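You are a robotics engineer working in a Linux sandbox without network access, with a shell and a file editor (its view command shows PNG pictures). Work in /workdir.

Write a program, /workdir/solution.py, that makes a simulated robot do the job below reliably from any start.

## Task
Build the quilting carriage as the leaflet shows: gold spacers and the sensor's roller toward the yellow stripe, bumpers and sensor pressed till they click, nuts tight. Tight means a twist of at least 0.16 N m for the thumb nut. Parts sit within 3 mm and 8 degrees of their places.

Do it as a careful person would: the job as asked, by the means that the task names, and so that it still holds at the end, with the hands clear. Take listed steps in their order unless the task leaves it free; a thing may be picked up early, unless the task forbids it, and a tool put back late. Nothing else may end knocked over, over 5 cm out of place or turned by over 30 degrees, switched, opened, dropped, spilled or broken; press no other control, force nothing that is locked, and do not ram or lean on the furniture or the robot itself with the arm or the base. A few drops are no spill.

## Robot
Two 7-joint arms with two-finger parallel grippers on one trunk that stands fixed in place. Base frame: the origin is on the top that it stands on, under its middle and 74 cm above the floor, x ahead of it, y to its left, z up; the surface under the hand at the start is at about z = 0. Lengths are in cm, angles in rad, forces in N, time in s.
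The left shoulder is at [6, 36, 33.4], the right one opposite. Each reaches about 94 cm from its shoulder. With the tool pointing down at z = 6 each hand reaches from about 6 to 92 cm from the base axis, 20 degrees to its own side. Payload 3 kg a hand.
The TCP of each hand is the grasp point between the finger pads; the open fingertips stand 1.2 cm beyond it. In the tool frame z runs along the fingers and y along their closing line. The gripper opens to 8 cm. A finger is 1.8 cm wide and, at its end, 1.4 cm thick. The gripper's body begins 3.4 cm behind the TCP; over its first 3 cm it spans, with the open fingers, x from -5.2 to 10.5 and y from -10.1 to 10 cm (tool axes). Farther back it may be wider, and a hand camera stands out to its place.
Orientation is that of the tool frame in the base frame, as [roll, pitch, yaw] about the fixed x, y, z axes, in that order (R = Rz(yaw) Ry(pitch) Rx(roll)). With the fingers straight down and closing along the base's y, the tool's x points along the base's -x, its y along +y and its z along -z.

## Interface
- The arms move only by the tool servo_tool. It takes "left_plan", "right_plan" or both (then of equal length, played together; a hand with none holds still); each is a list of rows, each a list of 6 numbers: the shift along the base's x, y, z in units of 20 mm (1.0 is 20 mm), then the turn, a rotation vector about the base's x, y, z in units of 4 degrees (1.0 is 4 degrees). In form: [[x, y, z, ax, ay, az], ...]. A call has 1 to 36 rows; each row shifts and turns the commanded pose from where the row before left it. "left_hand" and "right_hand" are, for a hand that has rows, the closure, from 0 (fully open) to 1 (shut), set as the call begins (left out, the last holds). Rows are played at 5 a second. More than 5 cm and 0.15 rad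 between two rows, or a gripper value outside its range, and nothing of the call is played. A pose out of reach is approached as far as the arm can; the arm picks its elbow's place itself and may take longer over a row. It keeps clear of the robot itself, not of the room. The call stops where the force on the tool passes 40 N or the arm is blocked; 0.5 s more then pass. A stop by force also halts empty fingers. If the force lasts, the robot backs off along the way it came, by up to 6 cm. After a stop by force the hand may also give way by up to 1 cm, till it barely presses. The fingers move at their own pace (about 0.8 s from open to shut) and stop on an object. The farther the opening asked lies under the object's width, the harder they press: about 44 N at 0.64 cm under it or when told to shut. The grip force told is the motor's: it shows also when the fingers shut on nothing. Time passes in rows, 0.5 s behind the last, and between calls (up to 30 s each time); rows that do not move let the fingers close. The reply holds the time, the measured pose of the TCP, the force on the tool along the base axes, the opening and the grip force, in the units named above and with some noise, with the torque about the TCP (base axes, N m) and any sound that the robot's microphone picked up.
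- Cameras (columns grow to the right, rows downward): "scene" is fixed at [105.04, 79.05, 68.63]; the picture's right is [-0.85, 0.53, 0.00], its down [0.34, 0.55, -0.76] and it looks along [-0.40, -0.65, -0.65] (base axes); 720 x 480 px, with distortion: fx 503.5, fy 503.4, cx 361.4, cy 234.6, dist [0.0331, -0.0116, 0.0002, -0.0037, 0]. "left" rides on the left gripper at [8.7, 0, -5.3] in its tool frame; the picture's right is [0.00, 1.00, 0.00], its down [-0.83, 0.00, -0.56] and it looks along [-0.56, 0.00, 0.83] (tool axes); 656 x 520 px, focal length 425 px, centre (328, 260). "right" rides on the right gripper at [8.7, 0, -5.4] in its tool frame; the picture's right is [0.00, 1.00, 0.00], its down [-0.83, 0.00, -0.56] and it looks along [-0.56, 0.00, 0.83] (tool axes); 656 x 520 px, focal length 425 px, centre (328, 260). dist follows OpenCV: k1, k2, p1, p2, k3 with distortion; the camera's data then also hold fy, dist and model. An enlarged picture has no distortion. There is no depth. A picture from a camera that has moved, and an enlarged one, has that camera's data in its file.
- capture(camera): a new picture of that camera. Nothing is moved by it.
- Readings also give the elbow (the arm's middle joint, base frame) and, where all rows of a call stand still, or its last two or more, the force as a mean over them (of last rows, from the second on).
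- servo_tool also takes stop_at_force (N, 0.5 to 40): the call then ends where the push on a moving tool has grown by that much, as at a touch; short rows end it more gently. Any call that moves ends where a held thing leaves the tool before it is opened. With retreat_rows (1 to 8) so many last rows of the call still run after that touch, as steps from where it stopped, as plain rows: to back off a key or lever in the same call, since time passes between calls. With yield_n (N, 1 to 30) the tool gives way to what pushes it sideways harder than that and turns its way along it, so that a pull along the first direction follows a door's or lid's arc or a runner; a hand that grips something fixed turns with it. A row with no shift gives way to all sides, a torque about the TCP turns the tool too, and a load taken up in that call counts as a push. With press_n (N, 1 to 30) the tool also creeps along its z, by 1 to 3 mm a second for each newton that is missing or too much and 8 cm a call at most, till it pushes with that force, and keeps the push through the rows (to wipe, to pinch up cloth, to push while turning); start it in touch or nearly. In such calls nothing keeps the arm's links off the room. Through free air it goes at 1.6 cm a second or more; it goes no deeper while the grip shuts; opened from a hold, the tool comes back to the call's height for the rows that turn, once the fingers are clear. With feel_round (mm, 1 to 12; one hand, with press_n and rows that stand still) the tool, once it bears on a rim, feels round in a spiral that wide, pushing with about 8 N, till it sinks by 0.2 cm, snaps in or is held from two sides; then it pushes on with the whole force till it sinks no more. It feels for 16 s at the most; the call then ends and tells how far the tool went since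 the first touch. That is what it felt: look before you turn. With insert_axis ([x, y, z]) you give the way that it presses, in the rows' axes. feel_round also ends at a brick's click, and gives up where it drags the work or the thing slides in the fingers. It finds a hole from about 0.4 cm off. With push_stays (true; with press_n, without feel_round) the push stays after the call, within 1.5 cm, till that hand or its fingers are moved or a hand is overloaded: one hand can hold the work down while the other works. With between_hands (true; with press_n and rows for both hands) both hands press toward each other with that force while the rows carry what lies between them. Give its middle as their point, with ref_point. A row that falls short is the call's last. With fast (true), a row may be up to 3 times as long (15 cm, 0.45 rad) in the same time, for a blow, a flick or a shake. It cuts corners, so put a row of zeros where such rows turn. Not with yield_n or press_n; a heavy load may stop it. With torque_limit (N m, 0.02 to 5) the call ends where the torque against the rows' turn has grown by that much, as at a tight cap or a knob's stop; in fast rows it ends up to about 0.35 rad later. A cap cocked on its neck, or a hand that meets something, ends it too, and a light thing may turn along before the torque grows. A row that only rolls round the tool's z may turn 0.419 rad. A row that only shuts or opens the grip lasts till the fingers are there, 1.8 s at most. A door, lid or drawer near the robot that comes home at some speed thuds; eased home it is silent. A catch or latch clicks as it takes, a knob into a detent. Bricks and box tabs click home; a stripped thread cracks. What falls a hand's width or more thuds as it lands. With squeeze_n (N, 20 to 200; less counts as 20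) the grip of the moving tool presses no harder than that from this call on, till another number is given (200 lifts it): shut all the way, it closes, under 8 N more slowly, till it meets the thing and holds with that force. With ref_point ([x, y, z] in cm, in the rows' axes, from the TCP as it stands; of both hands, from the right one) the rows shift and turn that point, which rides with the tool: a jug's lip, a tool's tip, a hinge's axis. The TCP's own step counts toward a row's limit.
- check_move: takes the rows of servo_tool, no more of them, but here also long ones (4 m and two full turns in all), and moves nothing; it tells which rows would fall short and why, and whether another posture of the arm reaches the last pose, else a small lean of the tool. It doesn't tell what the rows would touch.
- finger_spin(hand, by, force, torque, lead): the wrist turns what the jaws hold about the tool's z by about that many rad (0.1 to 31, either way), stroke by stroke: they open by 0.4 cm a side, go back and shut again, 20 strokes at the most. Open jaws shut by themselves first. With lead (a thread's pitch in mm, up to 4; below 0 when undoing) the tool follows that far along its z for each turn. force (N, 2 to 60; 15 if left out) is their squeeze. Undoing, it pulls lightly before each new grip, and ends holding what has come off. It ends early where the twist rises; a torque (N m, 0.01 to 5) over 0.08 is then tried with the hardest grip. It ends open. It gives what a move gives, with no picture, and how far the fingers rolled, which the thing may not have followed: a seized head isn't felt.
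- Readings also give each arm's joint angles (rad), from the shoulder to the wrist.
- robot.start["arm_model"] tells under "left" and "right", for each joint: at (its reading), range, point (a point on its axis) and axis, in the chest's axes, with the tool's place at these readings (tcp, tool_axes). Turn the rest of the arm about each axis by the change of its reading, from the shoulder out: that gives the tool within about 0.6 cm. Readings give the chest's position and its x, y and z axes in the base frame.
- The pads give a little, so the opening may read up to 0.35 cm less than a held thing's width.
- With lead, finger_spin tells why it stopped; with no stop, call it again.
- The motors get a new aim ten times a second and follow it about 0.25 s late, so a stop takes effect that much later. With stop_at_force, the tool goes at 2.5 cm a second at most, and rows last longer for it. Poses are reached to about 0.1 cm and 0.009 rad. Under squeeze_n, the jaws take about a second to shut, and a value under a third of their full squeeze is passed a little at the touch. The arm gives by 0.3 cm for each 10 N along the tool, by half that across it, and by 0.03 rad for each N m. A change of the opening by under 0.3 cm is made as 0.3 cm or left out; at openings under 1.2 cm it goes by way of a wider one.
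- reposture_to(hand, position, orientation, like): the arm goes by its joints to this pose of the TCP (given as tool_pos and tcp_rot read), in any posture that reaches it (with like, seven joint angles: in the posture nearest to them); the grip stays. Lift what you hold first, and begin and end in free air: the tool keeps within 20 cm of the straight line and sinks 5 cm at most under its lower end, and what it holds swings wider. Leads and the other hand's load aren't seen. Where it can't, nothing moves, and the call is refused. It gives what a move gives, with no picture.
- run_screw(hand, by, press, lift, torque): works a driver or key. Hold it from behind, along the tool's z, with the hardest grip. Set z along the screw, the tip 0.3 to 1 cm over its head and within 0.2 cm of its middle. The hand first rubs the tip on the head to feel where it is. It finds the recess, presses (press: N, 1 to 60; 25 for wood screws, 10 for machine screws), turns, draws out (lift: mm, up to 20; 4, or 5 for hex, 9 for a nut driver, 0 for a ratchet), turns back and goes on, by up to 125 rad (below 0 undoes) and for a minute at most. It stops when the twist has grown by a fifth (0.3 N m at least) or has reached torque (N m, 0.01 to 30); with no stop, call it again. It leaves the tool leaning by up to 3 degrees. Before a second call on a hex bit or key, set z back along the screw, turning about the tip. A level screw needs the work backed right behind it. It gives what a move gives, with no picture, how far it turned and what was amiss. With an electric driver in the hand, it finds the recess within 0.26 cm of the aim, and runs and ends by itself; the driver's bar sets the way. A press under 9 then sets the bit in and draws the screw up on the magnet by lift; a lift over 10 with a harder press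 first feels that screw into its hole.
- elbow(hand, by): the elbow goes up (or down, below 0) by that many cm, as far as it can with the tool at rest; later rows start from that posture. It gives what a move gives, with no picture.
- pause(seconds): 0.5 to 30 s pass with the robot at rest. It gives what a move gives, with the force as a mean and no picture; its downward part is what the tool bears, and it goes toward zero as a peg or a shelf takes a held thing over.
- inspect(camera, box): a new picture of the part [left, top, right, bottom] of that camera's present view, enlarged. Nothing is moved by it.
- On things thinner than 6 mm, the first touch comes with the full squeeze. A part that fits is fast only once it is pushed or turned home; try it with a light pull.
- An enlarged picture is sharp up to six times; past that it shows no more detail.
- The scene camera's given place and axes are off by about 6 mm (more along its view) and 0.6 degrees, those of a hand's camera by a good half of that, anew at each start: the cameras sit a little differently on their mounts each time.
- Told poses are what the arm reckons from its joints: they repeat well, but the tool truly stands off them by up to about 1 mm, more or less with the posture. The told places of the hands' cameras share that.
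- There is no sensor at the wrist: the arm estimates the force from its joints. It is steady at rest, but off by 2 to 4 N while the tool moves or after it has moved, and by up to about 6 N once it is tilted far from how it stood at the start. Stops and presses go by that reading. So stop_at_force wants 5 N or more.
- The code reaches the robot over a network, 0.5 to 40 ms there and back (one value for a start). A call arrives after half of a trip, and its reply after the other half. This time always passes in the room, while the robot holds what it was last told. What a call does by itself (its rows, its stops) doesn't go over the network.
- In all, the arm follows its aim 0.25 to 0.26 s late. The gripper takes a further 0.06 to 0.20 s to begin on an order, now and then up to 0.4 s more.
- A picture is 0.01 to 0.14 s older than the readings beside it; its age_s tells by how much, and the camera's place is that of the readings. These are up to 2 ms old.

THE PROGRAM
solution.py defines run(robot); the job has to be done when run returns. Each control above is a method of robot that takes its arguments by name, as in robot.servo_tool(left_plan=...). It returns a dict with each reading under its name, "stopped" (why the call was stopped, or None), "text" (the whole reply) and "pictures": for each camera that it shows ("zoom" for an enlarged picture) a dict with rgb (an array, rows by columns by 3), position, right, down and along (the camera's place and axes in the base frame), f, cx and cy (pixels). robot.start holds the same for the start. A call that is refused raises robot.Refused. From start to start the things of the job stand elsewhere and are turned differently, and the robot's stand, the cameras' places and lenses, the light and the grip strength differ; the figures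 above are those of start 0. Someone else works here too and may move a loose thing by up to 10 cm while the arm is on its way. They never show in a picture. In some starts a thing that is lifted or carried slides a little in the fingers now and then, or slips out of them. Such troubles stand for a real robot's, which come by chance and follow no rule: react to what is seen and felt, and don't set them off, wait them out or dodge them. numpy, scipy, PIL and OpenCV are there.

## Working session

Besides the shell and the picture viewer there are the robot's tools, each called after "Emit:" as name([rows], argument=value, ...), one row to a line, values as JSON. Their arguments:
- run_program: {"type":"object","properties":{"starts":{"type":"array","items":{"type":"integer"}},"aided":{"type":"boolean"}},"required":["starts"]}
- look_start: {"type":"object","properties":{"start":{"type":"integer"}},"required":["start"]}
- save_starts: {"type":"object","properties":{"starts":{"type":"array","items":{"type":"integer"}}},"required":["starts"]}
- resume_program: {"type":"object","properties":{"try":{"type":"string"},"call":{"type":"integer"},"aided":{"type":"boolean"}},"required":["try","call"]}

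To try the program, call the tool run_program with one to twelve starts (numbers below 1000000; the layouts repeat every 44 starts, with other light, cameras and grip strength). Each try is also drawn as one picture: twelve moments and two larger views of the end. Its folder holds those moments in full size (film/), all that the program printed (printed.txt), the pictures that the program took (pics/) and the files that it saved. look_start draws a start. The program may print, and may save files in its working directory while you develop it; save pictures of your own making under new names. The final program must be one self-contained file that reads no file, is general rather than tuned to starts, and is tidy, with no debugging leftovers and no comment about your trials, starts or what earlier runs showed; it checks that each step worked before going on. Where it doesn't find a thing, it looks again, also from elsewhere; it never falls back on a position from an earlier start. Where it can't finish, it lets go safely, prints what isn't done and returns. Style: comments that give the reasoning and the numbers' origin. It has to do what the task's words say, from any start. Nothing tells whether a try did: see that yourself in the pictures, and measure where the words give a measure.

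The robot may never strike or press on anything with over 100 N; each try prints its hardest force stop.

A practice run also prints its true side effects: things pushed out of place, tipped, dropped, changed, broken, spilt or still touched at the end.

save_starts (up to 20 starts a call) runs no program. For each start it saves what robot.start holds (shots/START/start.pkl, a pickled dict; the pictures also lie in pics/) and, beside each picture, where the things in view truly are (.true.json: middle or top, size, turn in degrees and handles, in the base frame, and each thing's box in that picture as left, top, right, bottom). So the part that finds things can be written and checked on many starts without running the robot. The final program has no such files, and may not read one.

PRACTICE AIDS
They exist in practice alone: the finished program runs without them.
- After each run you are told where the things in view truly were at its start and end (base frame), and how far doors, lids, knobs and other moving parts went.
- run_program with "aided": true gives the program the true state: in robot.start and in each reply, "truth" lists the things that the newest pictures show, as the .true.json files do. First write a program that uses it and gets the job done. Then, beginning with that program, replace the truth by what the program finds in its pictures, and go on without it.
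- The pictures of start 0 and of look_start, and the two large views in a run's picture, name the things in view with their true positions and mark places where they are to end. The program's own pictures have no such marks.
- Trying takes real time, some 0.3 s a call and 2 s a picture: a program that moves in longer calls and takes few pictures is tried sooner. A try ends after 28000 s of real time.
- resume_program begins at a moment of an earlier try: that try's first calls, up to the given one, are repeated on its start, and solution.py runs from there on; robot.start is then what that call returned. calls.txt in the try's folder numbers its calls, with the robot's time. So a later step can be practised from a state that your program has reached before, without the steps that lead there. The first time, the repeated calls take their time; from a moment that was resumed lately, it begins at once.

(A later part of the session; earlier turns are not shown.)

Emit:
run_program(starts=[0])

```text
start 0: the program ran to its end; ended at 39 s after 55 calls; force stops 0; side effects: none; picture: runs/007_start0/film.png
truly, at the start (base frame, cm): carriage plate middle [56.0, 14.0, 2.5], turned 90.0 degrees; hexagonal spacer middle [42.2, 14.7, 0.6], turned -71.0 degrees; steel washer middle [64.2, 33.7, 2.2], turned 87.0 degrees; grooved wheel middle [51.0, -21.0, 1.6], turned 90.0 degrees; hexagonal spacer middle [63.0, -22.1, 1.4], turned 141.0 degrees; grooved wheel middle [70.8, 4.0, 0.8], turned -47.0 degrees; steel washer middle [58.6, 33.9, 2.2], turned 87.0 degrees; round spacer middle [69.1, -23.0, 0.9], turned 84.0 degrees; steel washer middle [53.0, 34.2, 2.2], turned 87.0 degrees; grooved wheel middle [53.6, -32.5, 0.8], turned 52.0 degrees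; round spacer middle [59.8, -12.5, 1.4], turned -15.0 degrees; grooved wheel middle [47.8, -3.8, 1.6], turned 157.0 degrees; steel washer middle [47.4, 34.5, 2.2], turned 87.0 degrees; thumb nut middle [42.6, 37.3, 0.8], turned -53.0 degrees; stitch sensor middle [51.3, 47.1, 2.2], turned 87.0 degrees; thumb nut middle [58.9, 39.7, 2.0], turned 87.0 degrees
truly, at the end (base frame, cm): carriage plate middle [56.0, 14.0, 2.5], turned 90.0 degrees; hexagonal spacer middle [42.2, 14.7, 0.6], turned -71.0 degrees; steel washer middle [64.2, 33.7, 2.2], turned 87.0 degrees; grooved wheel middle [51.0, -21.0, 1.6], turned 90.0 degrees; hexagonal spacer middle [63.0, -22.1, 1.4], turned 141.0 degrees; grooved wheel middle [70.8, 4.0, 0.8], turned -47.0 degrees; steel washer middle [58.6, 33.9, 2.2], turned 87.0 degrees; round spacer middle [69.1, -23.0, 0.9], turned 84.0 degrees; steel washer middle [53.0, 34.2, 2.2], turned 87.0 degrees; grooved wheel middle [53.6, -32.5, 0.8], turned 52.0 degrees; round spacer middle [59.8, -12.5, 1.4], turned -15.0 degrees; grooved wheel middle [47.8, -3.8, 1.6], turned 157.0 degrees; steel washer middle [47.4, 34.5, 2.2], turned 87.0 degrees; thumb nut middle [42.6, 37.3, 0.8], turned -53.0 degrees; stitch sensor middle [51.3, 47.1, 2.2], turned 87.0 degrees; thumb nut middle [58.9, 39.7, 2.0], turned 87.0 degrees
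left 7 [-0.04 -0.03 -0.06] [ 0.001 -0.002  0.002] None 1.9
left 13 [ 0.03 -0.02 -0.03] [-0.003 -0.     0.003] None 5.1
left 10 [-0.09 -0.04  0.05] [-0.004 -0.004 -0.003] None 7.7
left 10 [ 0.13 -0.03 -0.13] [ 0.005  0.001 -0.002] None 10.2
left 13 [-0.03 -0.08  0.04] [-0.001  0.004 -0.004] None 13.4
left 4 [-0.03  0.   -0.05] [-0.002 -0.004  0.004] None 14.7
left 5 [-0.03 -0.02  0.02] [-0.002 -0.006  0.004] None 16.2
left 2 [0.   0.03 0.03] [-0.001  0.003  0.002] None 17.2
left 7 [ 0.03 -0.02 -0.04] [ 0.004  0.004 -0.007] None 19.1
left 4 [ 0.    0.06 -0.03] [ 0.002  0.002 -0.004] None 20.4
left 3 [-0.06  0.02  0.03] [-0.006 -0.003  0.004] None 21.6
left 1 [ 0.06 -0.02  0.01] [0.002 0.004 0.005] None 22.3
left 1 [-0.06  0.04  0.01] [-0.004 -0.005 -0.004] None 23.0
[55.95, 20.05, 12.0] [-3.138, 0.005, 3.138]
[55.95, 20.05, 12.0] [-3.138, 0.005, 3.138]
[55.95, 20.05, 12.0] [-3.138, 0.005, 3.138]
[55.95, 20.05, 12.0] [-3.138, 0.005, 3.138]
[56.05, 19.96, 11.99] [-3.138, 0.005, 3.138]
[56.04, 19.97, 11.99] [-3.138, 0.005, 3.138]
[56.04, 19.96, 11.99] [-3.138, 0.005, 3.138]
[56.04, 19.96, 11.99] [-3.138, 0.005, 3.138]
[56.11, 20.07, 12.01] [-3.138, 0.005, 3.138]
left 11 [-0.06  0.01  0.09] [0.002 0.004 0.002] None 32.1
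right 10 [ 0.04 -0.07 -0.01] [ 0.002 -0.    -0.002] None 34.6
right 5 [0.01 0.   0.  ] [ 0.002  0.004 -0.002] None 36.1
right 3 [-0.02  0.02  0.05] [-0.002 -0.004 -0.002] None 37.3
right 5 [-0.07 -0.03  0.02] [-0.005 -0.005  0.005] None 38.8
```

```bash
cd /workdir; cat > mont.py <<'EOF'
import sys,glob
from PIL import Image,ImageDraw
def mont(fs,out,cols=4,scale=1.0,crop=None):
    ims=[Image.open(f).convert('RGB') for f in fs]
    if crop: ims=[i.crop(crop) for i in ims]
    w,h=[int(x*scale) for x in ims[0].size]
    M=Image.new('RGB',(cols*w,-(-len(ims)//cols)*h))
    for i,im in enumerate(ims):
        im=im.resize((w,h),Image.LANCZOS); ImageDraw.Draw(im).text((2,2),fs[i].split('/')[-1][:-4],fill='yellow')
        M.paste(im,((i%cols)*w,(i//cols)*h))
    M.save(out)
if __name__=='__main__':
    mont(sys.argv[3:],'pics/m.png',int(sys.argv[1]),float(sys.argv[2]))
EOF
python3 mont.py 4 0.7 runs/007_start0/pics/*zoom.png
```

```text
(no output)
```

View /workdir/pics/m.png

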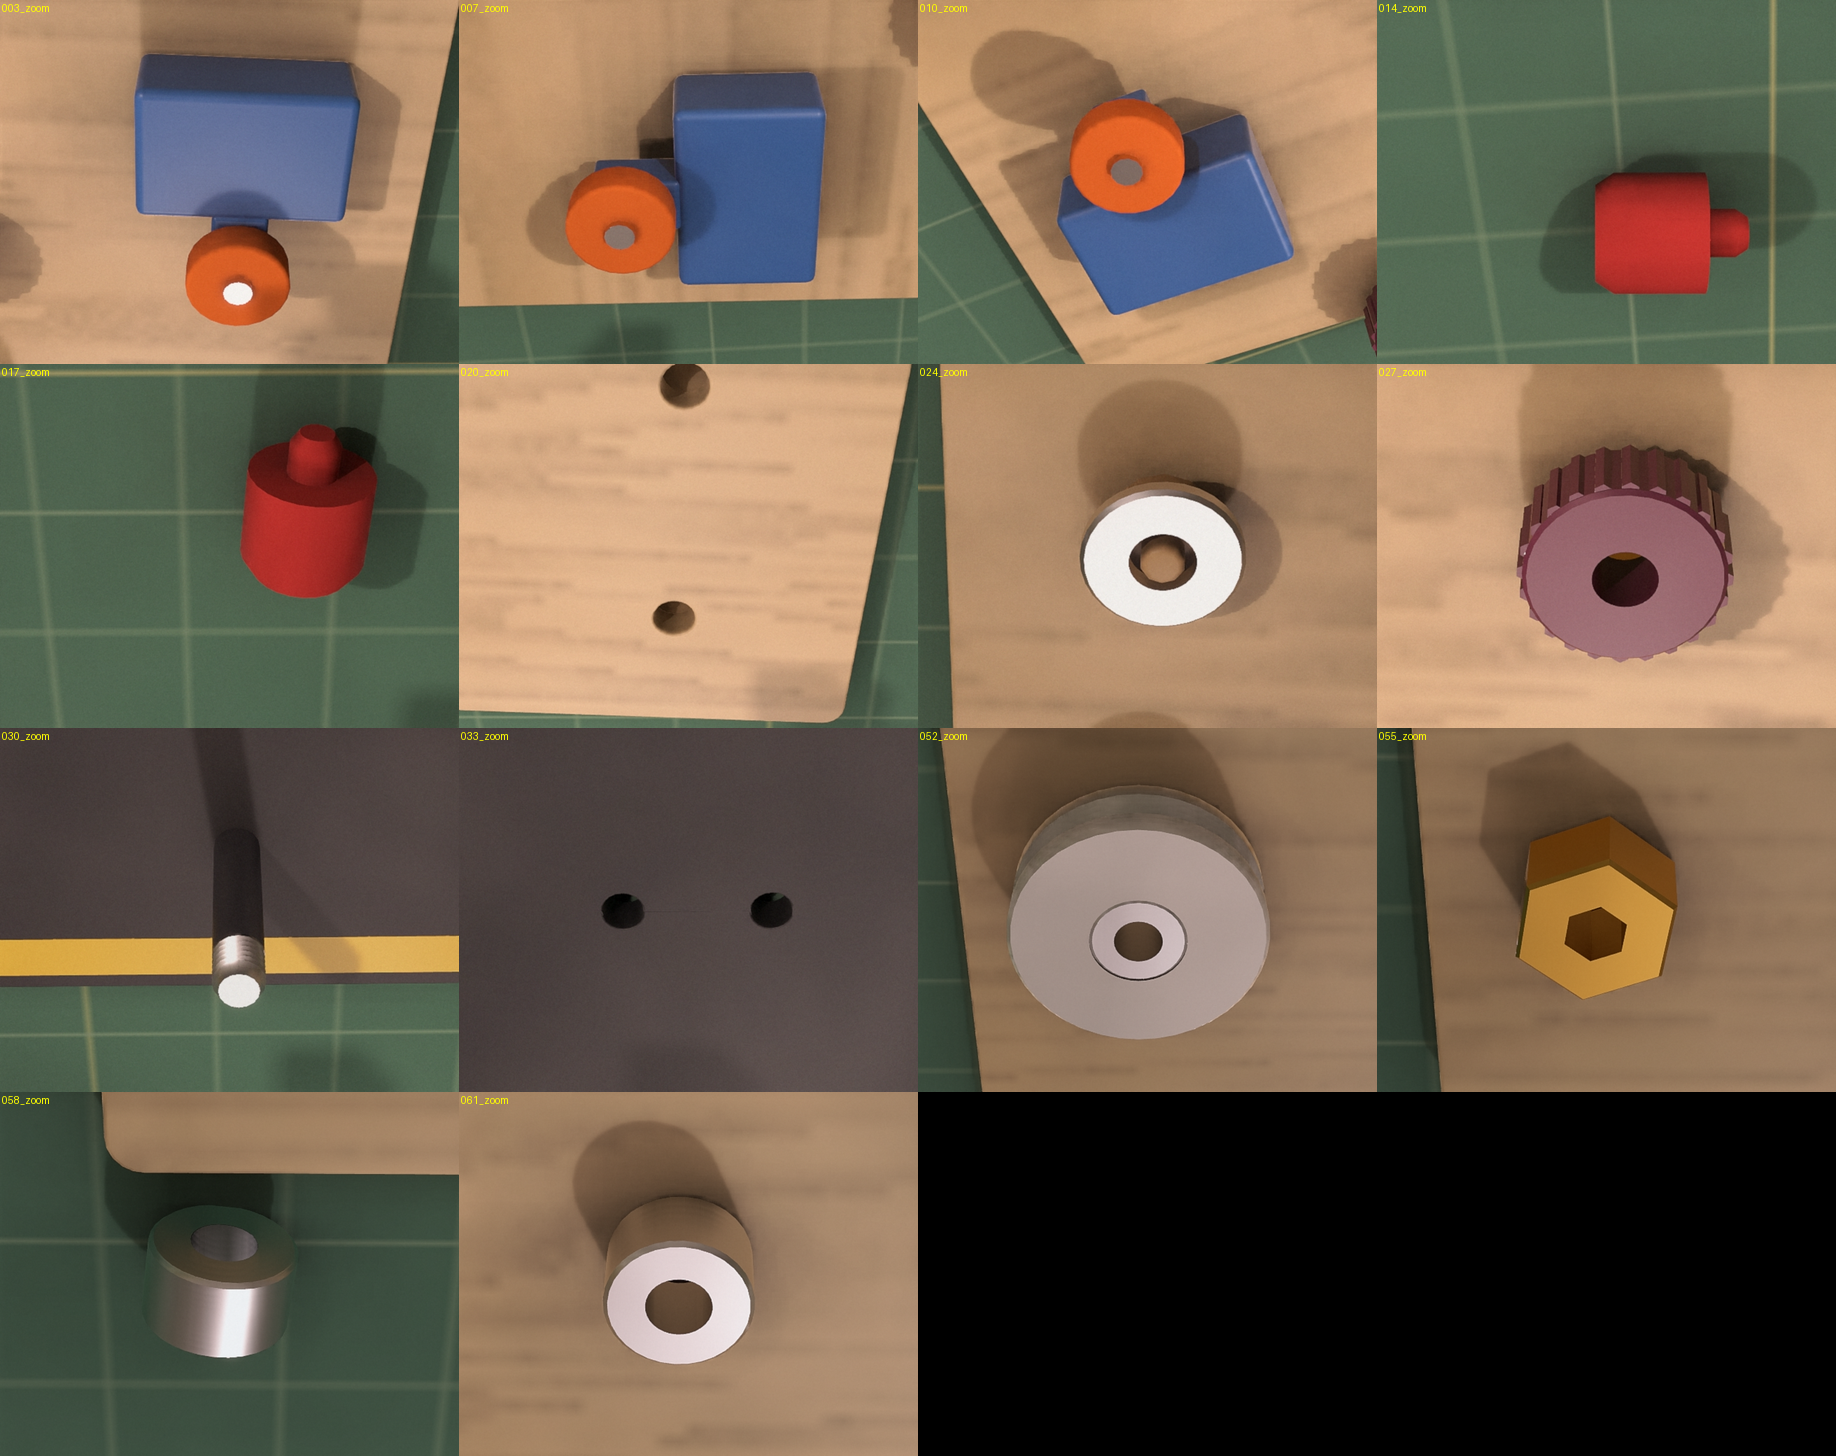

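```bash
cd /workdir; cat > solution.py <<'EOF'
import numpy as np, pickle
from scipy.spatial.transform import Rotation as Rot
def pose(r,h):
    return np.array(r[h+'_tool_pos']), Rot.from_euler('xyz', r[h+'_tcp_rot'])
def go(robot,r,h,p,R,step=3,**k):
    p0,R0=pose(r,h)
    d=np.array(p)-p0; w=(R*R0.inv()).as_rotvec()
    n=int(max(1,np.ceil(np.linalg.norm(d)/step),np.ceil(np.linalg.norm(w)/0.12)))
    row=list(d/n/2)+list(np.degrees(w)/n/4)
    r=robot.servo_tool(**{h+'_plan':[row]*n},**k)
    p1,R1=pose(r,h)
    print(h,n,p1,np.round((R1*R.inv()).as_rotvec(),3),r['stopped'],r['time_s'],r[h+'_ft_force'],r[h+'_moment'],r[h+'_joint angles'],[l for l in r['text'].split('\n')[17:] if 'chest' not in l and 'allow' not in l])
    return r
DOWN=Rot.from_euler('xyz',[np.pi,0,np.pi])
def O(yaw,up): return Rot.from_euler('z',np.radians(yaw))*Rot.from_euler('y',np.radians(up))*DOWN
def run(robot):
    r=robot.start
    h='left'
    r=go(robot,r,h,[50,35,25],O(0,0),left_hand=0.75)
    r=go(robot,r,'right',[58,10,22],O(90,-50))
    robot.capture(camera='right')
    r=go(robot,r,h,[50,35,25],O(90,0))
    robot.capture(camera='right')
    r=go(robot,r,'right',[55,-10,30],O(0,0))
    r=go(robot,r,h,[50,60,20],O(0,0))
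    P=np.array([62,66,0.])
    r=go(robot,r,h,P+[0,0,10],O(0,0))
    for up in [0,-20,-30,-40,-50]:
        print('tilt',up)
        r=go(robot,r,h,P+[0,0,10],O(0,up))
        r=go(robot,r,h,P+[0,0,0.5],O(0,up),step=0.4,stop_at_force=6)
        r=go(robot,r,h,P+[0,0,10],O(0,up))
    P=np.array([62,66,0.])
    r=go(robot,r,h,P+[0,0,10],O(90,0))
    r=go(robot,r,h,P+[0,0,10],O(160,0))
    for up in [45,55,65,75,85]:
        print('tilt',up)
        r=go(robot,r,h,P+[0,0,10],O(160,up))
        r=go(robot,r,h,P+[0,0,0.5],O(160,up),step=0.4,stop_at_force=6)
        robot.capture(camera='scene')
        r=go(robot,r,h,P+[0,0,10],O(160,up))
EOF
```

```text
(no output)
```

Emit:
run_program(starts=[0])

```text
start 0: the program ran to its end; ended at 91 s after 45 calls; force stops 0; side effects: none; picture: runs/008_start0/film.png
truly, at the start (base frame, cm): carriage plate middle [56.0, 14.0, 2.5], turned 90.0 degrees; hexagonal spacer middle [42.2, 14.7, 0.6], turned -71.0 degrees; steel washer middle [64.2, 33.7, 2.2], turned 87.0 degrees; grooved wheel middle [51.0, -21.0, 1.6], turned 90.0 degrees; hexagonal spacer middle [63.0, -22.1, 1.4], turned 141.0 degrees; grooved wheel middle [70.8, 4.0, 0.8], turned -47.0 degrees; steel washer middle [58.6, 33.9, 2.2], turned 87.0 degrees; round spacer middle [69.1, -23.0, 0.9], turned 84.0 degrees; steel washer middle [53.0, 34.2, 2.2], turned 87.0 degrees; grooved wheel middle [53.6, -32.5, 0.8], turned 52.0 degrees; round spacer middle [59.8, -12.5, 1.4], turned -15.0 degrees; grooved wheel middle [47.8, -3.8, 1.6], turned 157.0 degrees; steel washer middle [47.4, 34.5, 2.2], turned 87.0 degrees; thumb nut middle [42.6, 37.3, 0.8], turned -53.0 degrees; stitch sensor middle [51.3, 47.1, 2.2], turned 87.0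 degrees; thumb nut middle [58.9, 39.7, 2.0], turned 87.0 degrees
truly, at the end (base frame, cm): carriage plate middle [56.0, 14.0, 2.5], turned 90.0 degrees; hexagonal spacer middle [42.2, 14.7, 0.6], turned -71.0 degrees; steel washer middle [64.2, 33.7, 2.2], turned 87.0 degrees; grooved wheel middle [51.0, -21.0, 1.6], turned 90.0 degrees; hexagonal spacer middle [63.0, -22.1, 1.4], turned 141.0 degrees; grooved wheel middle [70.8, 4.0, 0.8], turned -47.0 degrees; steel washer middle [58.6, 33.9, 2.2], turned 87.0 degrees; round spacer middle [69.1, -23.0, 0.9], turned 84.0 degrees; steel washer middle [53.0, 34.2, 2.2], turned 87.0 degrees; grooved wheel middle [53.6, -32.5, 0.8], turned 52.0 degrees; round spacer middle [59.8, -12.5, 1.4], turned -15.0 degrees; grooved wheel middle [47.8, -3.8, 1.6], turned 157.0 degrees; steel washer middle [47.4, 34.5, 2.2], turned 87.0 degrees; thumb nut middle [42.6, 37.3, 0.8], turned -53.0 degrees; stitch sensor middle [51.3, 47.1, 2.2], turned 87.0 degrees; thumb nut middle [58.9, 39.7, 2.0], turned 87.0 degrees
62.03 65.92  9.89] [-0.002 -0.004 -0.003] None 73.3 [0.2, 1.7, -1.5] [-0.01, -0.3, -0.13] [-0.182, 0.62, -0.471, 2.039, 1.857, 0.956, 0.731] []
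tilt 65
left 2 [62.01 66.01 10.14] [-0.001 -0.    -0.003] None 74.2 [-1.3, 2.2, -2.0] [0.05, -0.28, -0.16] [-0.262, 0.639, -0.435, 2.054, 1.965, 1.119, 0.613] []
left 25 [61.95 66.04  2.86] [-0.     0.002 -0.001] stopped in row 20 (left hand): the force on the tool changed by as much as was asked; the commanded pose now lies on the row's line, as far along as the tool got 78.8 [-1.1, 3.0, -0.1] [-0.04, -0.28, -0.18] [-0.291, 0.819, -0.405, 1.97, 2.053, 1.168, 0.532] ["stopped in row 20 (left hand): the force on the tool changed by as much as was asked; the commanded pose now lies on the row's line, as far along as the tool got"]
left 3 [62.06 65.96 10.01] [ 0.005 -0.002  0.007] None 80.1 [-1.3, 3.1, -1.6] [-0.12, -0.41, -0.27] [-0.258, 0.639, -0.433, 2.058, 1.981, 1.108, 0.602] []
tilt 75
left 2 [61.97 66.06 10.03] [-0.005  0.001 -0.003] None 81.0 [-0.3, 3.6, -3.0] [-0.05, -0.39, -0.4] [-0.346, 0.684, -0.393, 2.056, 2.049, 1.3, 0.522] []
left 24 [62.04 65.99  3.92] [-0.004  0.003 -0.001] stopped in row 17 (left hand): the force on the tool changed by as much as was asked; the commanded pose now lies on the row's line, as far along as the tool got 84.9 [0.3, 3.9, -1.5] [-0.07, -0.26, -0.24] [-0.367, 0.84, -0.368, 1.977, 2.107, 1.342, 0.463] ["stopped in row 17 (left hand): the force on the tool changed by as much as was asked; the commanded pose now lies on the row's line, as far along as the tool got"]
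left 3 [61.97 66.01 10.03] [ 0.003 -0.001 -0.003] None 86.0 [-0.4, 3.3, -3.3] [-0.1, -0.5, -0.37] [-0.344, 0.682, -0.391, 2.058, 2.053, 1.297, 0.513] []
tilt 85
left 2 [61.98 66.01 10.04] [-0.001 -0.001  0.007] None 86.9 [-0.3, 3.3, -3.3] [-0.03, -0.52, -0.28] [-0.424, 0.74, -0.34, 2.051, 2.124, 1.478, 0.442] []
left 24 [61.99 65.97  4.85] [-0. -0.  0.] stopped in row 15 (left hand): the force on the tool changed by as much as was asked; the commanded pose now lies on the row's line, as far along as the tool got 90.4 [1.1, 4.2, -2.0] [0.08, -0.37, -0.27] [-0.438, 0.878, -0.328, 1.97, 2.152, 1.52, 0.403] ["stopped in row 15 (left hand): the force on the tool changed by as much as was asked; the commanded pose now lies on the row's line, as far along as the tool got"]
left 2 [61.97 65.98 10.  ] [-0.001 -0.    -0.001] None 91.3 [0.9, 4.7, -2.6] [0.06, -0.36, -0.43] [-0.424, 0.744, -0.344, 2.046, 2.114, 1.482, 0.445] []
```

```bash
cd /workdir; grep -E "^tilt|^left (2[0-9]|3[0-9])" runs/008_start0/printed.txt | cut -c1-110; ls runs/008_start0/pics | grep png; cd runs/008_start0/pics; python3 ../../../mont.py 2 1 00[1-9]_right.png 2>/dev/null; cd /workdir; python3 mont.py 2 1 runs/008_start0/pics/00[1-9]_right.png runs/008_start0/pics/036_scene.png runs/008_start0/pics/04[0-4]_scene.png
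```

```text
tilt 0
left 24 [62.   66.    1.32] [ 0.     0.002 -0.006] stopped in row 24 (left hand): the force on the tool change
tilt -20
left 24 [62.1  66.03  1.51] [-0.001 -0.002 -0.001] stopped in row 23 (left hand): the force on the tool change
tilt -30
left 24 [62.09 66.08  1.58] [-0.001 -0.     0.001] stopped in row 23 (left hand): the force on the tool change
tilt -40
left 25 [62.04 66.02  2.37] [ 0.001  0.002 -0.001] stopped in row 23 (left hand): the force on the tool change
tilt -50
left 24 [61.98 65.96  4.2 ] [-0.001 -0.002 -0.003] stopped in row 16 (left hand): the force on the tool change
tilt 45
left 24 [62.03 66.17  1.57] [-0.004 -0.    -0.001] stopped in row 23 (left hand): the force on the tool change
tilt 55
left 24 [62.03 66.08  1.74] [-0.004  0.003  0.002] stopped in row 23 (left hand): the force on the tool change
tilt 65
left 25 [61.95 66.04  2.86] [-0.     0.002 -0.001] stopped in row 20 (left hand): the force on the tool change
tilt 75
left 24 [62.04 65.99  3.92] [-0.004  0.003 -0.001] stopped in row 17 (left hand): the force on the tool change
tilt 85
left 24 [61.99 65.97  4.85] [-0. -0.  0.] stopped in row 15 (left hand): the force on the tool changed by as m
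000_left.png
000_right.png
000_scene.png
003_right.png
006_right.png
037_scene.png
042_scene.png
047_scene.png
052_scene.png
057_scene.pngTraceback (most recent call last):
  File "/workdir/mont.py", line 13, in <module>
    mont(sys.argv[3:],'pics/m.png',int(sys.argv[1]),float(sys.argv[2]))
    ~~~~^^^^^^^^^^^^^^^^^^^^^^^^^^^^^^^^^^^^^^^^^^^^^^^^^^^^^^^^^^^^^^^
  File "/workdir/mont.py", line 4, in mont
    ims=[Image.open(f).convert('RGB') for f in fs]
         ~~~~~~~~~~^^^
    fp = builtins.open(filename, "rb")
FileNotFoundError: [Errno 2] No such file or directory: 'runs/008_start0/pics/036_scene.png'
```

```bash
cd /workdir; python3 mont.py 2 0.8 runs/008_start0/pics/00[1-9]_right.png
```

```text
(no output)
```

View /workdir/pics/m.png

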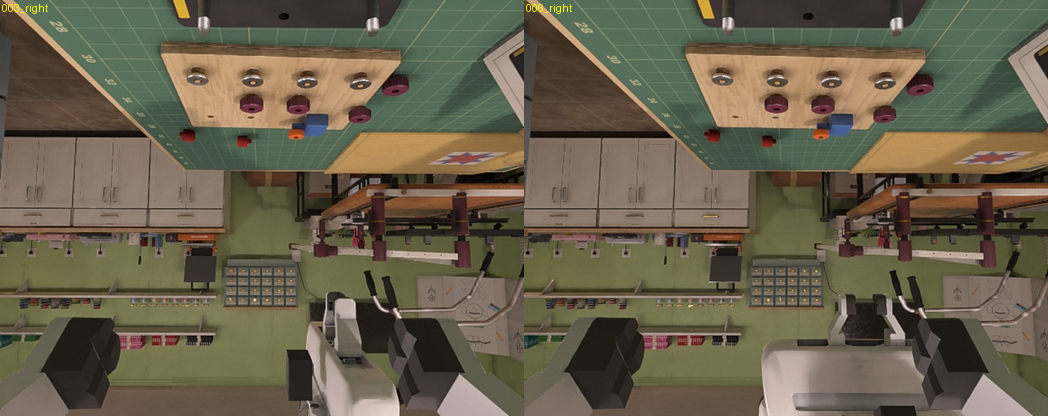

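```bash
cd /workdir; python3 -c "
from PIL import Image,ImageDraw
ss=[2,5,7,8,11,13,15,16,17,19,20,23,25,28,32,35,38,40,42,43]
M=Image.new('RGB',(4*492,5*255))
for i,s in enumerate(ss):
    im=Image.open(f'shots/{s}/pics/000_{\"right\" if i%2 else \"left\"}.png').crop((0,0,656,340)).resize((492,255),Image.LANCZOS); ImageDraw.Draw(im).text((3,3),str(s),fill='yellow')
    M.paste(im,((i%4)*492,(i//4)*255))
M.save('pics/m.png')
"
```

```text
(no output)
```

View /workdir/pics/m.png

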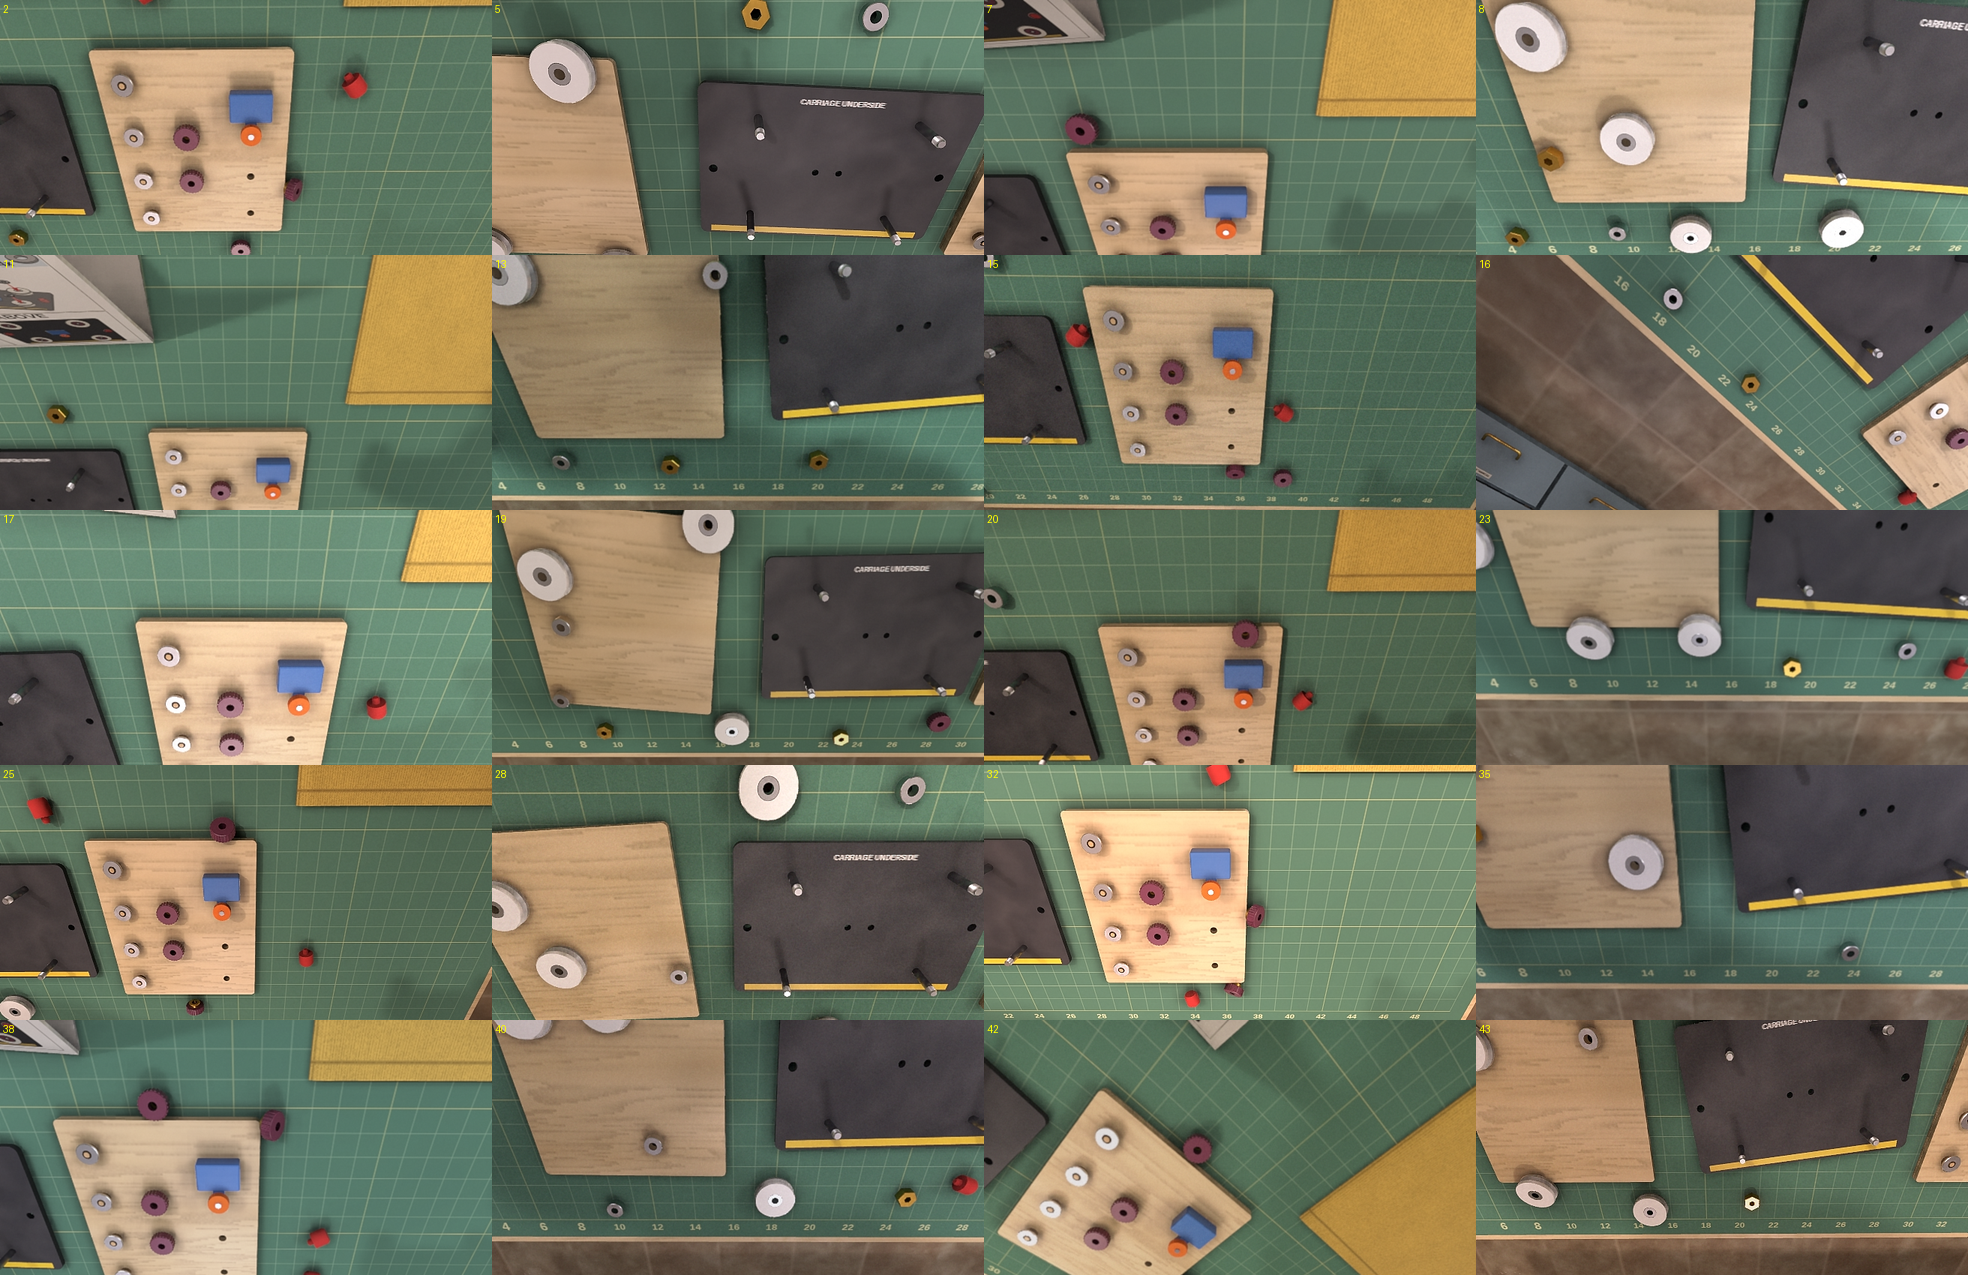

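```bash
cd /workdir; python3 - <<'EOF'
import json,pickle,numpy as np,cv2
for s in [16,42]:
    T={}
    for c in ['scene','left','right']:
        for t in json.load(open(f'shots/{s}/pics/000_{c}.true.json'))['things']:
            T[(t['name'],tuple(t['centre']))]=t
    print(s,[(t['name'][:9],t['centre'],t['tilt']) for t in T.values() if 'wash' not in t['name']])
odd=[]
for s in range(44):
    for t in json.load(open(f'shots/{s}/pics/000_scene.true.json'))['things']:
        if t['tilt']>19: odd.append((s,t['name'][:5],t['centre'],t['tilt']))
print(odd)
def ortho(c,z=0,x0=-5,x1=95,y0=-70,y1=80,k=4):
    X,Y=np.meshgrid(np.arange(x0,x1,1/k),np.arange(y0,y1,1/k),indexing='ij')
    d=np.stack([X,Y,0*X+z],-1)-c['position']
    w=d@c['along']; a=d@c['right']/w; b=d@c['down']/w
    if 'dist' in c:
        k1,k2,p1,p2,_=c['dist']; r=a*a+b*b; g=1+k1*r+k2*r*r
        a,b=a*g+2*p1*a*b+p2*(r+2*a*a), b*g+p1*(r+2*b*b)+2*p2*a*b
    return cv2.remap(c['rgb'],(c['cx']+c['f']*a).astype('f4'),(c['cy']+c.get('fy',c['f'])*b).astype('f4'),1)
ims=[ortho(pickle.load(open(f'shots/{s}/start.pkl','rb'))['pictures']['scene']) for s in [0,16,42,19,21,31]]
cv2.imwrite('pics/m.png',np.vstack([np.hstack(ims[:3]),np.hstack(ims[3:])])[...,::-1])
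EOF
```

```text
16 [('carriage ', [41.9, -1.8, 2.5], 0), ('hexagonal', [9.7, -11.8, 0.6], 0), ('grooved w', [14.1, -22.6, 1.6], 0), ('hexagonal', [55.8, -12.4, 0.6], 0), ('grooved w', [22.3, -1.8, 0.8], 0), ('round spa', [46.2, -21.0, 0.6], 0), ('grooved w', [34.6, -31.7, 0.8], 0), ('round spa', [27.0, -29.6, 1.4], 0), ('grooved w', [28.4, -19.7, 1.6], 0), ('thumb nut', [56.2, 33.4, 0.8], 0), ('stitch se', [62.4, 25.7, 2.2], 0), ('thumb nut', [63.0, 15.2, 2.0], 0)]
42 [('carriage ', [44.5, -1.3, 2.5], 0), ('hexagonal', [41.0, -27.1, 0.6], 0), ('grooved w', [14.1, -22.6, 1.6], 0), ('hexagonal', [27.4, -13.2, 1.4], 0), ('grooved w', [19.9, -43.3, 0.8], 0), ('round spa', [33.7, 7.9, 0.6], 0), ('grooved w', [28.6, -21.6, 1.6], 0), ('round spa', [33.9, -33.6, 0.6], 0), ('grooved w', [16.6, -8.8, 1.3], 12), ('thumb nut', [72.0, 24.0, 0.8], 0), ('stitch se', [62.4, 25.7, 2.2], 0), ('thumb nut', [63.0, 15.2, 2.0], 0)]
[(0, 'round', [69.1, -23.0, 0.9], 90), (1, 'round', [51.9, -1.0, 0.9], 90), (3, 'thumb', [43.5, 31.2, 1.1], 25), (7, 'groov', [67.8, -12.6, 1.6], 20), (8, 'thumb', [43.4, 45.7, 1.3], 56), (10, 'hexag', [44.2, -3.2, 1.1], 35), (20, 'hexag', [43.9, -19.2, 1.1], 37), (21, 'hexag', [46.1, -9.2, 1.2], 37), (23, 'hexag', [43.8, -15.3, 1.1], 48), (25, 'round', [70.4, -19.3, 1.0], 35), (25, 'thumb', [69.8, 42.1, 1.3], 90), (29, 'round', [43.8, -4.6, 1.0], 34), (31, 'thumb', [57.8, 30.3, 1.0], 22), (32, 'groov', [51.1, -3.2, 1.6], 20), (32, 'thumb', [56.6, 52.5, 1.2], 56), (41, 'thumb', [43.3, 42.2, 1.1], 43)]
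```

View /workdir/pics/m.png

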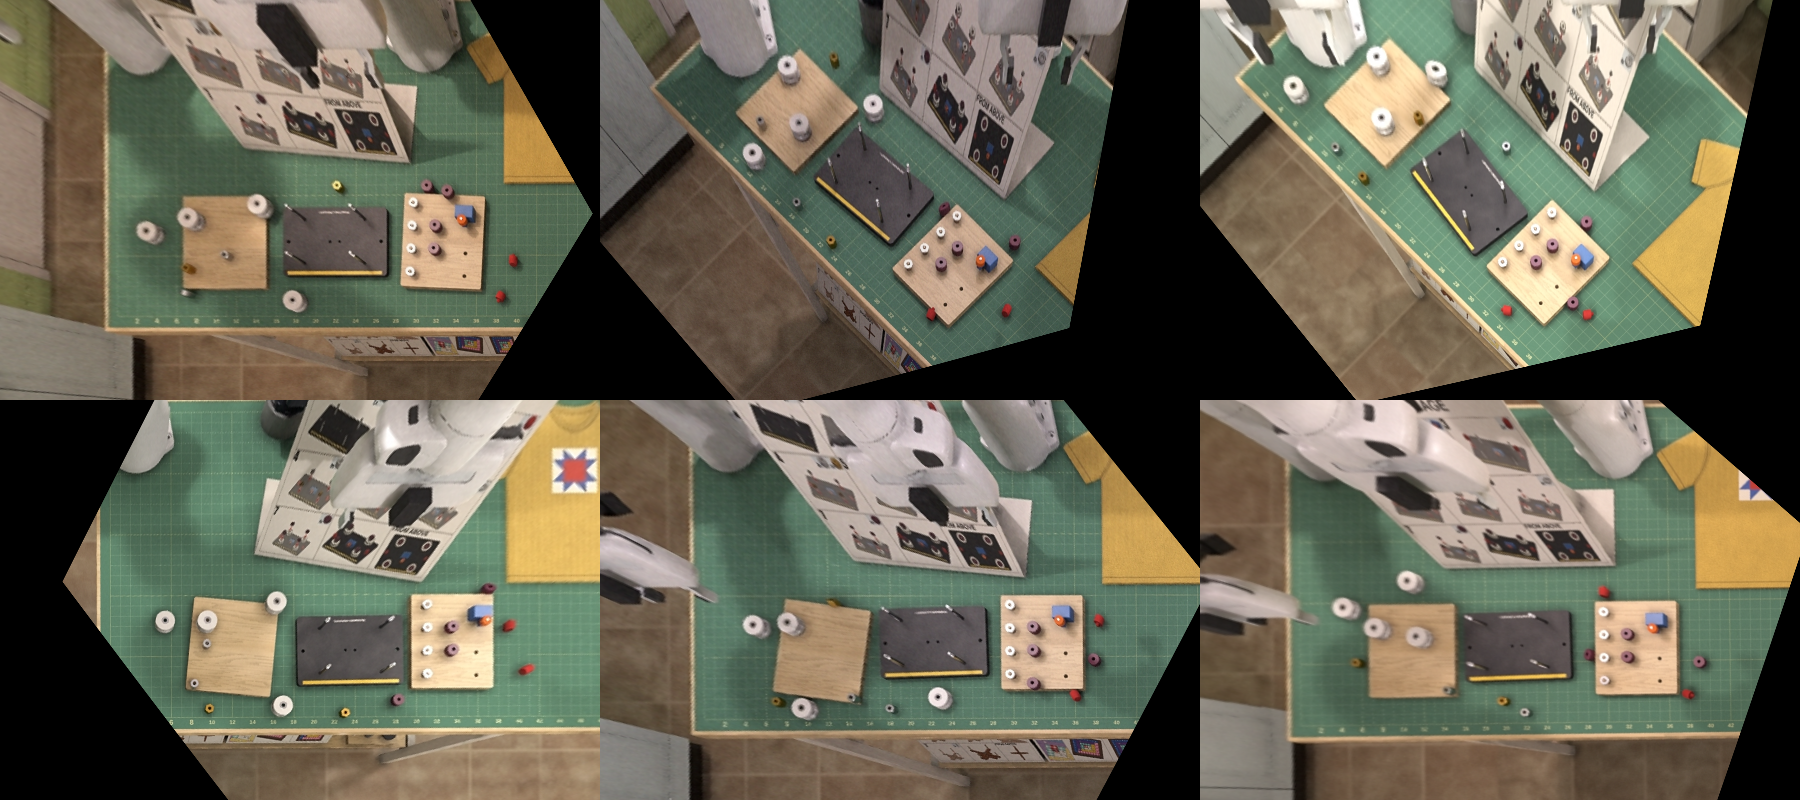

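```bash
cd /workdir; cat > util.py <<'EOF'
import json,numpy as np,cv2
from PIL import Image
def load(f):
    f=f.replace('.png','')
    d=json.load(open(f+'.json')); d={k:(np.array(v) if isinstance(v,list) else v) for k,v in d.items()}
    d['rgb']=np.array(Image.open(f+'.png').convert('RGB')); return d
def ray(c,u,v):
    d=c['along']+c['right']*(u-c['cx'])/c['f']+c['down']*(v-c['cy'])/c['f']; return d/np.linalg.norm(d)
def atz(c,u,v,z):
    d=ray(c,u,v); return c['position']+d*(z-c['position'][2])/d[2]
def tri(*obs):
    A=0;b=0
    for c,u,v in obs:
        d=ray(c,u,v); P=np.eye(3)-np.outer(d,d); A=A+P; b=b+P@c['position']
    return np.linalg.solve(A,b)
EOF
python3 - <<'EOF'
from util import *
c=load('runs/006_start0/pics/007_right')
def un(x,y): return 655-(x/2+60),519-y/2
a=atz(c,*un(108,733),0); b=atz(c,*un(903,693),0); print(a,b,np.linalg.norm(a-b))
s=load('runs/005_start0/pics/003_zoom'); print(s['rgb'].shape)
Image.fromarray(s['rgb']).save('pics/m.png')
EOF
```

```text
[31.73673744 -9.43350209  0.        ] [35.82458337 33.41280462  0.        ] 43.04086990936028
(482, 720, 3)
```

View /workdir/pics/m.png

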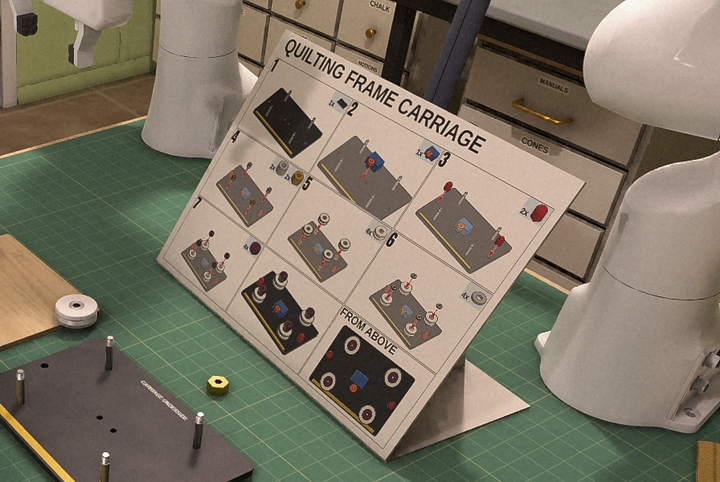

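```bash
cd /workdir; python3 - <<'EOF'
from util import *
s=load('runs/005_start0/pics/003_zoom')
a=atz(s,157,262,0.2); b=atz(s,385,459,0.2); e=(b-a)/np.linalg.norm(b-a); print(a,b,np.linalg.norm(b-a))
for p,uv in [(a,(285,30)),(b,(585,182))]:
    d=ray(s,*uv); t=((p-s['position'])@e)/(d@e); q=s['position']+t*d; print(q,np.linalg.norm(q-p),np.degrees(np.arctan2(q[2],np.hypot(*(q-p)[:2]))))
print(atz(s,528,406,0))
# radial edge profiles of top faces, rectified
from scipy.ndimage import map_coordinates
from scipy.optimize import minimize
from scipy.signal import find_peaks
def prof(c,cen,z,rs,ang):
    P=np.stack([cen[0]+rs[:,None]*np.cos(ang),cen[1]+rs[:,None]*np.sin(ang),z+0*rs[:,None]*ang],-1)-c['position']
    w=P@c['along']; u=c['cx']+c['f']*(P@c['right'])/w; v=c['cy']+c['f']*(P@c['down'])/w
    return np.stack([map_coordinates(c['rgb'][...,k].astype(float),[v,u],order=1) for k in range(3)],-1)
for name,f,uv,z,R in [('washer','024',(1163-918,561-364),2.3,1.3),('nut','027',(1625-1377,578-364),2.8,1.5),('stud','030',(238,991-728),5.1,.5),('wheel','052',(1138-918,941-728),2.4,2.6),('round','061',(679-459,1306-1092),2.0,1.2),('hole','033',(622-459,911-728),0.8,.6),('hole','033',(771-459,910-728),0.8,.6),('bhole','020',(673-459,618-364),1.2,.7),('roller','003',(237,293),3.9,1.3)]:
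    c=load(f'runs/007_start0/pics/{f}_zoom'); p=atz(c,uv[0]/.7,uv[1]/.7,z)
    rs=np.arange(0.1,R,0.005); ang=np.linspace(0,2*np.pi,120)
    def g(x): return np.linalg.norm(np.gradient(prof(c,x,z,rs,ang),axis=0),axis=-1).mean(1)
    x=minimize(lambda x:-(g(x)**2).sum(),p[:2],method='Nelder-Mead',options=dict(initial_simplex=[p[:2],p[:2]+[.02,0],p[:2]+[0,.02]])).x
    G=g(x); k=find_peaks(G,prominence=0.5)[0]
    print(name,x.round(3),[(round(rs[i],3),round(G[i],1)) for i in k],round(np.linalg.norm(p-c['position']),1))
c=load('runs/007_start0/pics/014_zoom')
for uv in [(1596,186),(1596,281),(1614,173),(1614,293),(1709,173),(1709,293),(1711,209),(1711,256),(1737,209),(1737,256),(1749,218),(1749,247)]:
    d=ray(c,(uv[0]-1377)/.7,uv[1]/.7); p=atz(c,(1660-1377)/.7,233/.7,1.0); n=p-c['position']; q=c['position']+d*(n@n)/(d@n)-p; print(uv,round(q@c['right'],2),round(q@c['down'],2))
EOF
```

```text
[32.32570997 -8.1935364   0.2       ] [35.49194773 32.40004796  0.2       ] 40.71687798611148
[17.90115578 -7.06844314 26.13794714] 29.70034848708063 61.033774469306934
[20.56384943 33.56441689 25.99836504] 29.82883693501645 60.060737173145675
[16.69859032 34.16474474  0.        ]
washer [58.624 34.087] [(np.float64(0.31), np.float64(11.5)), (np.float64(0.465), np.float64(74.1)), (np.float64(1.075), np.float64(56.8)), (np.float64(1.165), np.float64(5.0)), (np.float64(1.285), np.float64(3.2))] 19.8
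nut [58.887 39.93 ] [(np.float64(0.325), np.float64(2.0)), (np.float64(0.445), np.float64(41.8)), (np.float64(1.315), np.float64(20.7)), (np.float64(1.4), np.float64(6.4)), (np.float64(1.425), np.float64(6.3)), (np.float64(1.455), np.float64(3.9))] 19.4
stud [61.53  21.614] [(np.float64(0.315), np.float64(55.3))] 18.3
wheel [ 51.154 -21.202] [(np.float64(0.455), np.float64(52.0)), (np.float64(0.865), np.float64(34.0)), (np.float64(0.915), np.float64(28.6)), (np.float64(2.38), np.float64(15.9))] 19.5
round [ 59.903 -12.66 ] [(np.float64(0.4), np.float64(2.9)), (np.float64(0.455), np.float64(80.8)), (np.float64(0.965), np.float64(59.4)), (np.float64(1.06), np.float64(3.4))] 19.7
hole [56.117 12.873] [(np.float64(0.355), np.float64(12.6))] 20.3
hole [56.11  15.369] [(np.float64(0.355), np.float64(13.4))] 20.3
bhole [64.841 46.639] [(np.float64(0.485), np.float64(18.9))] 20.9
roller [53.025 47.243] [(np.float64(0.315), np.float64(36.8)), (np.float64(0.95), np.float64(3.4))] 19.7
(1596, 186) -1.09 -0.8
(1596, 281) -1.09 0.82
(1614, 173) -0.78 -1.02
(1614, 293) -0.78 1.02
(1709, 173) 0.83 -1.02
(1709, 293) 0.83 1.01
(1711, 209) 0.86 -0.41
(1711, 256) 0.86 0.39
(1737, 209) 1.3 -0.41
(1737, 256) 1.3 0.39
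(1749, 218) 1.5 -0.26
(1749, 247) 1.5 0.23
```

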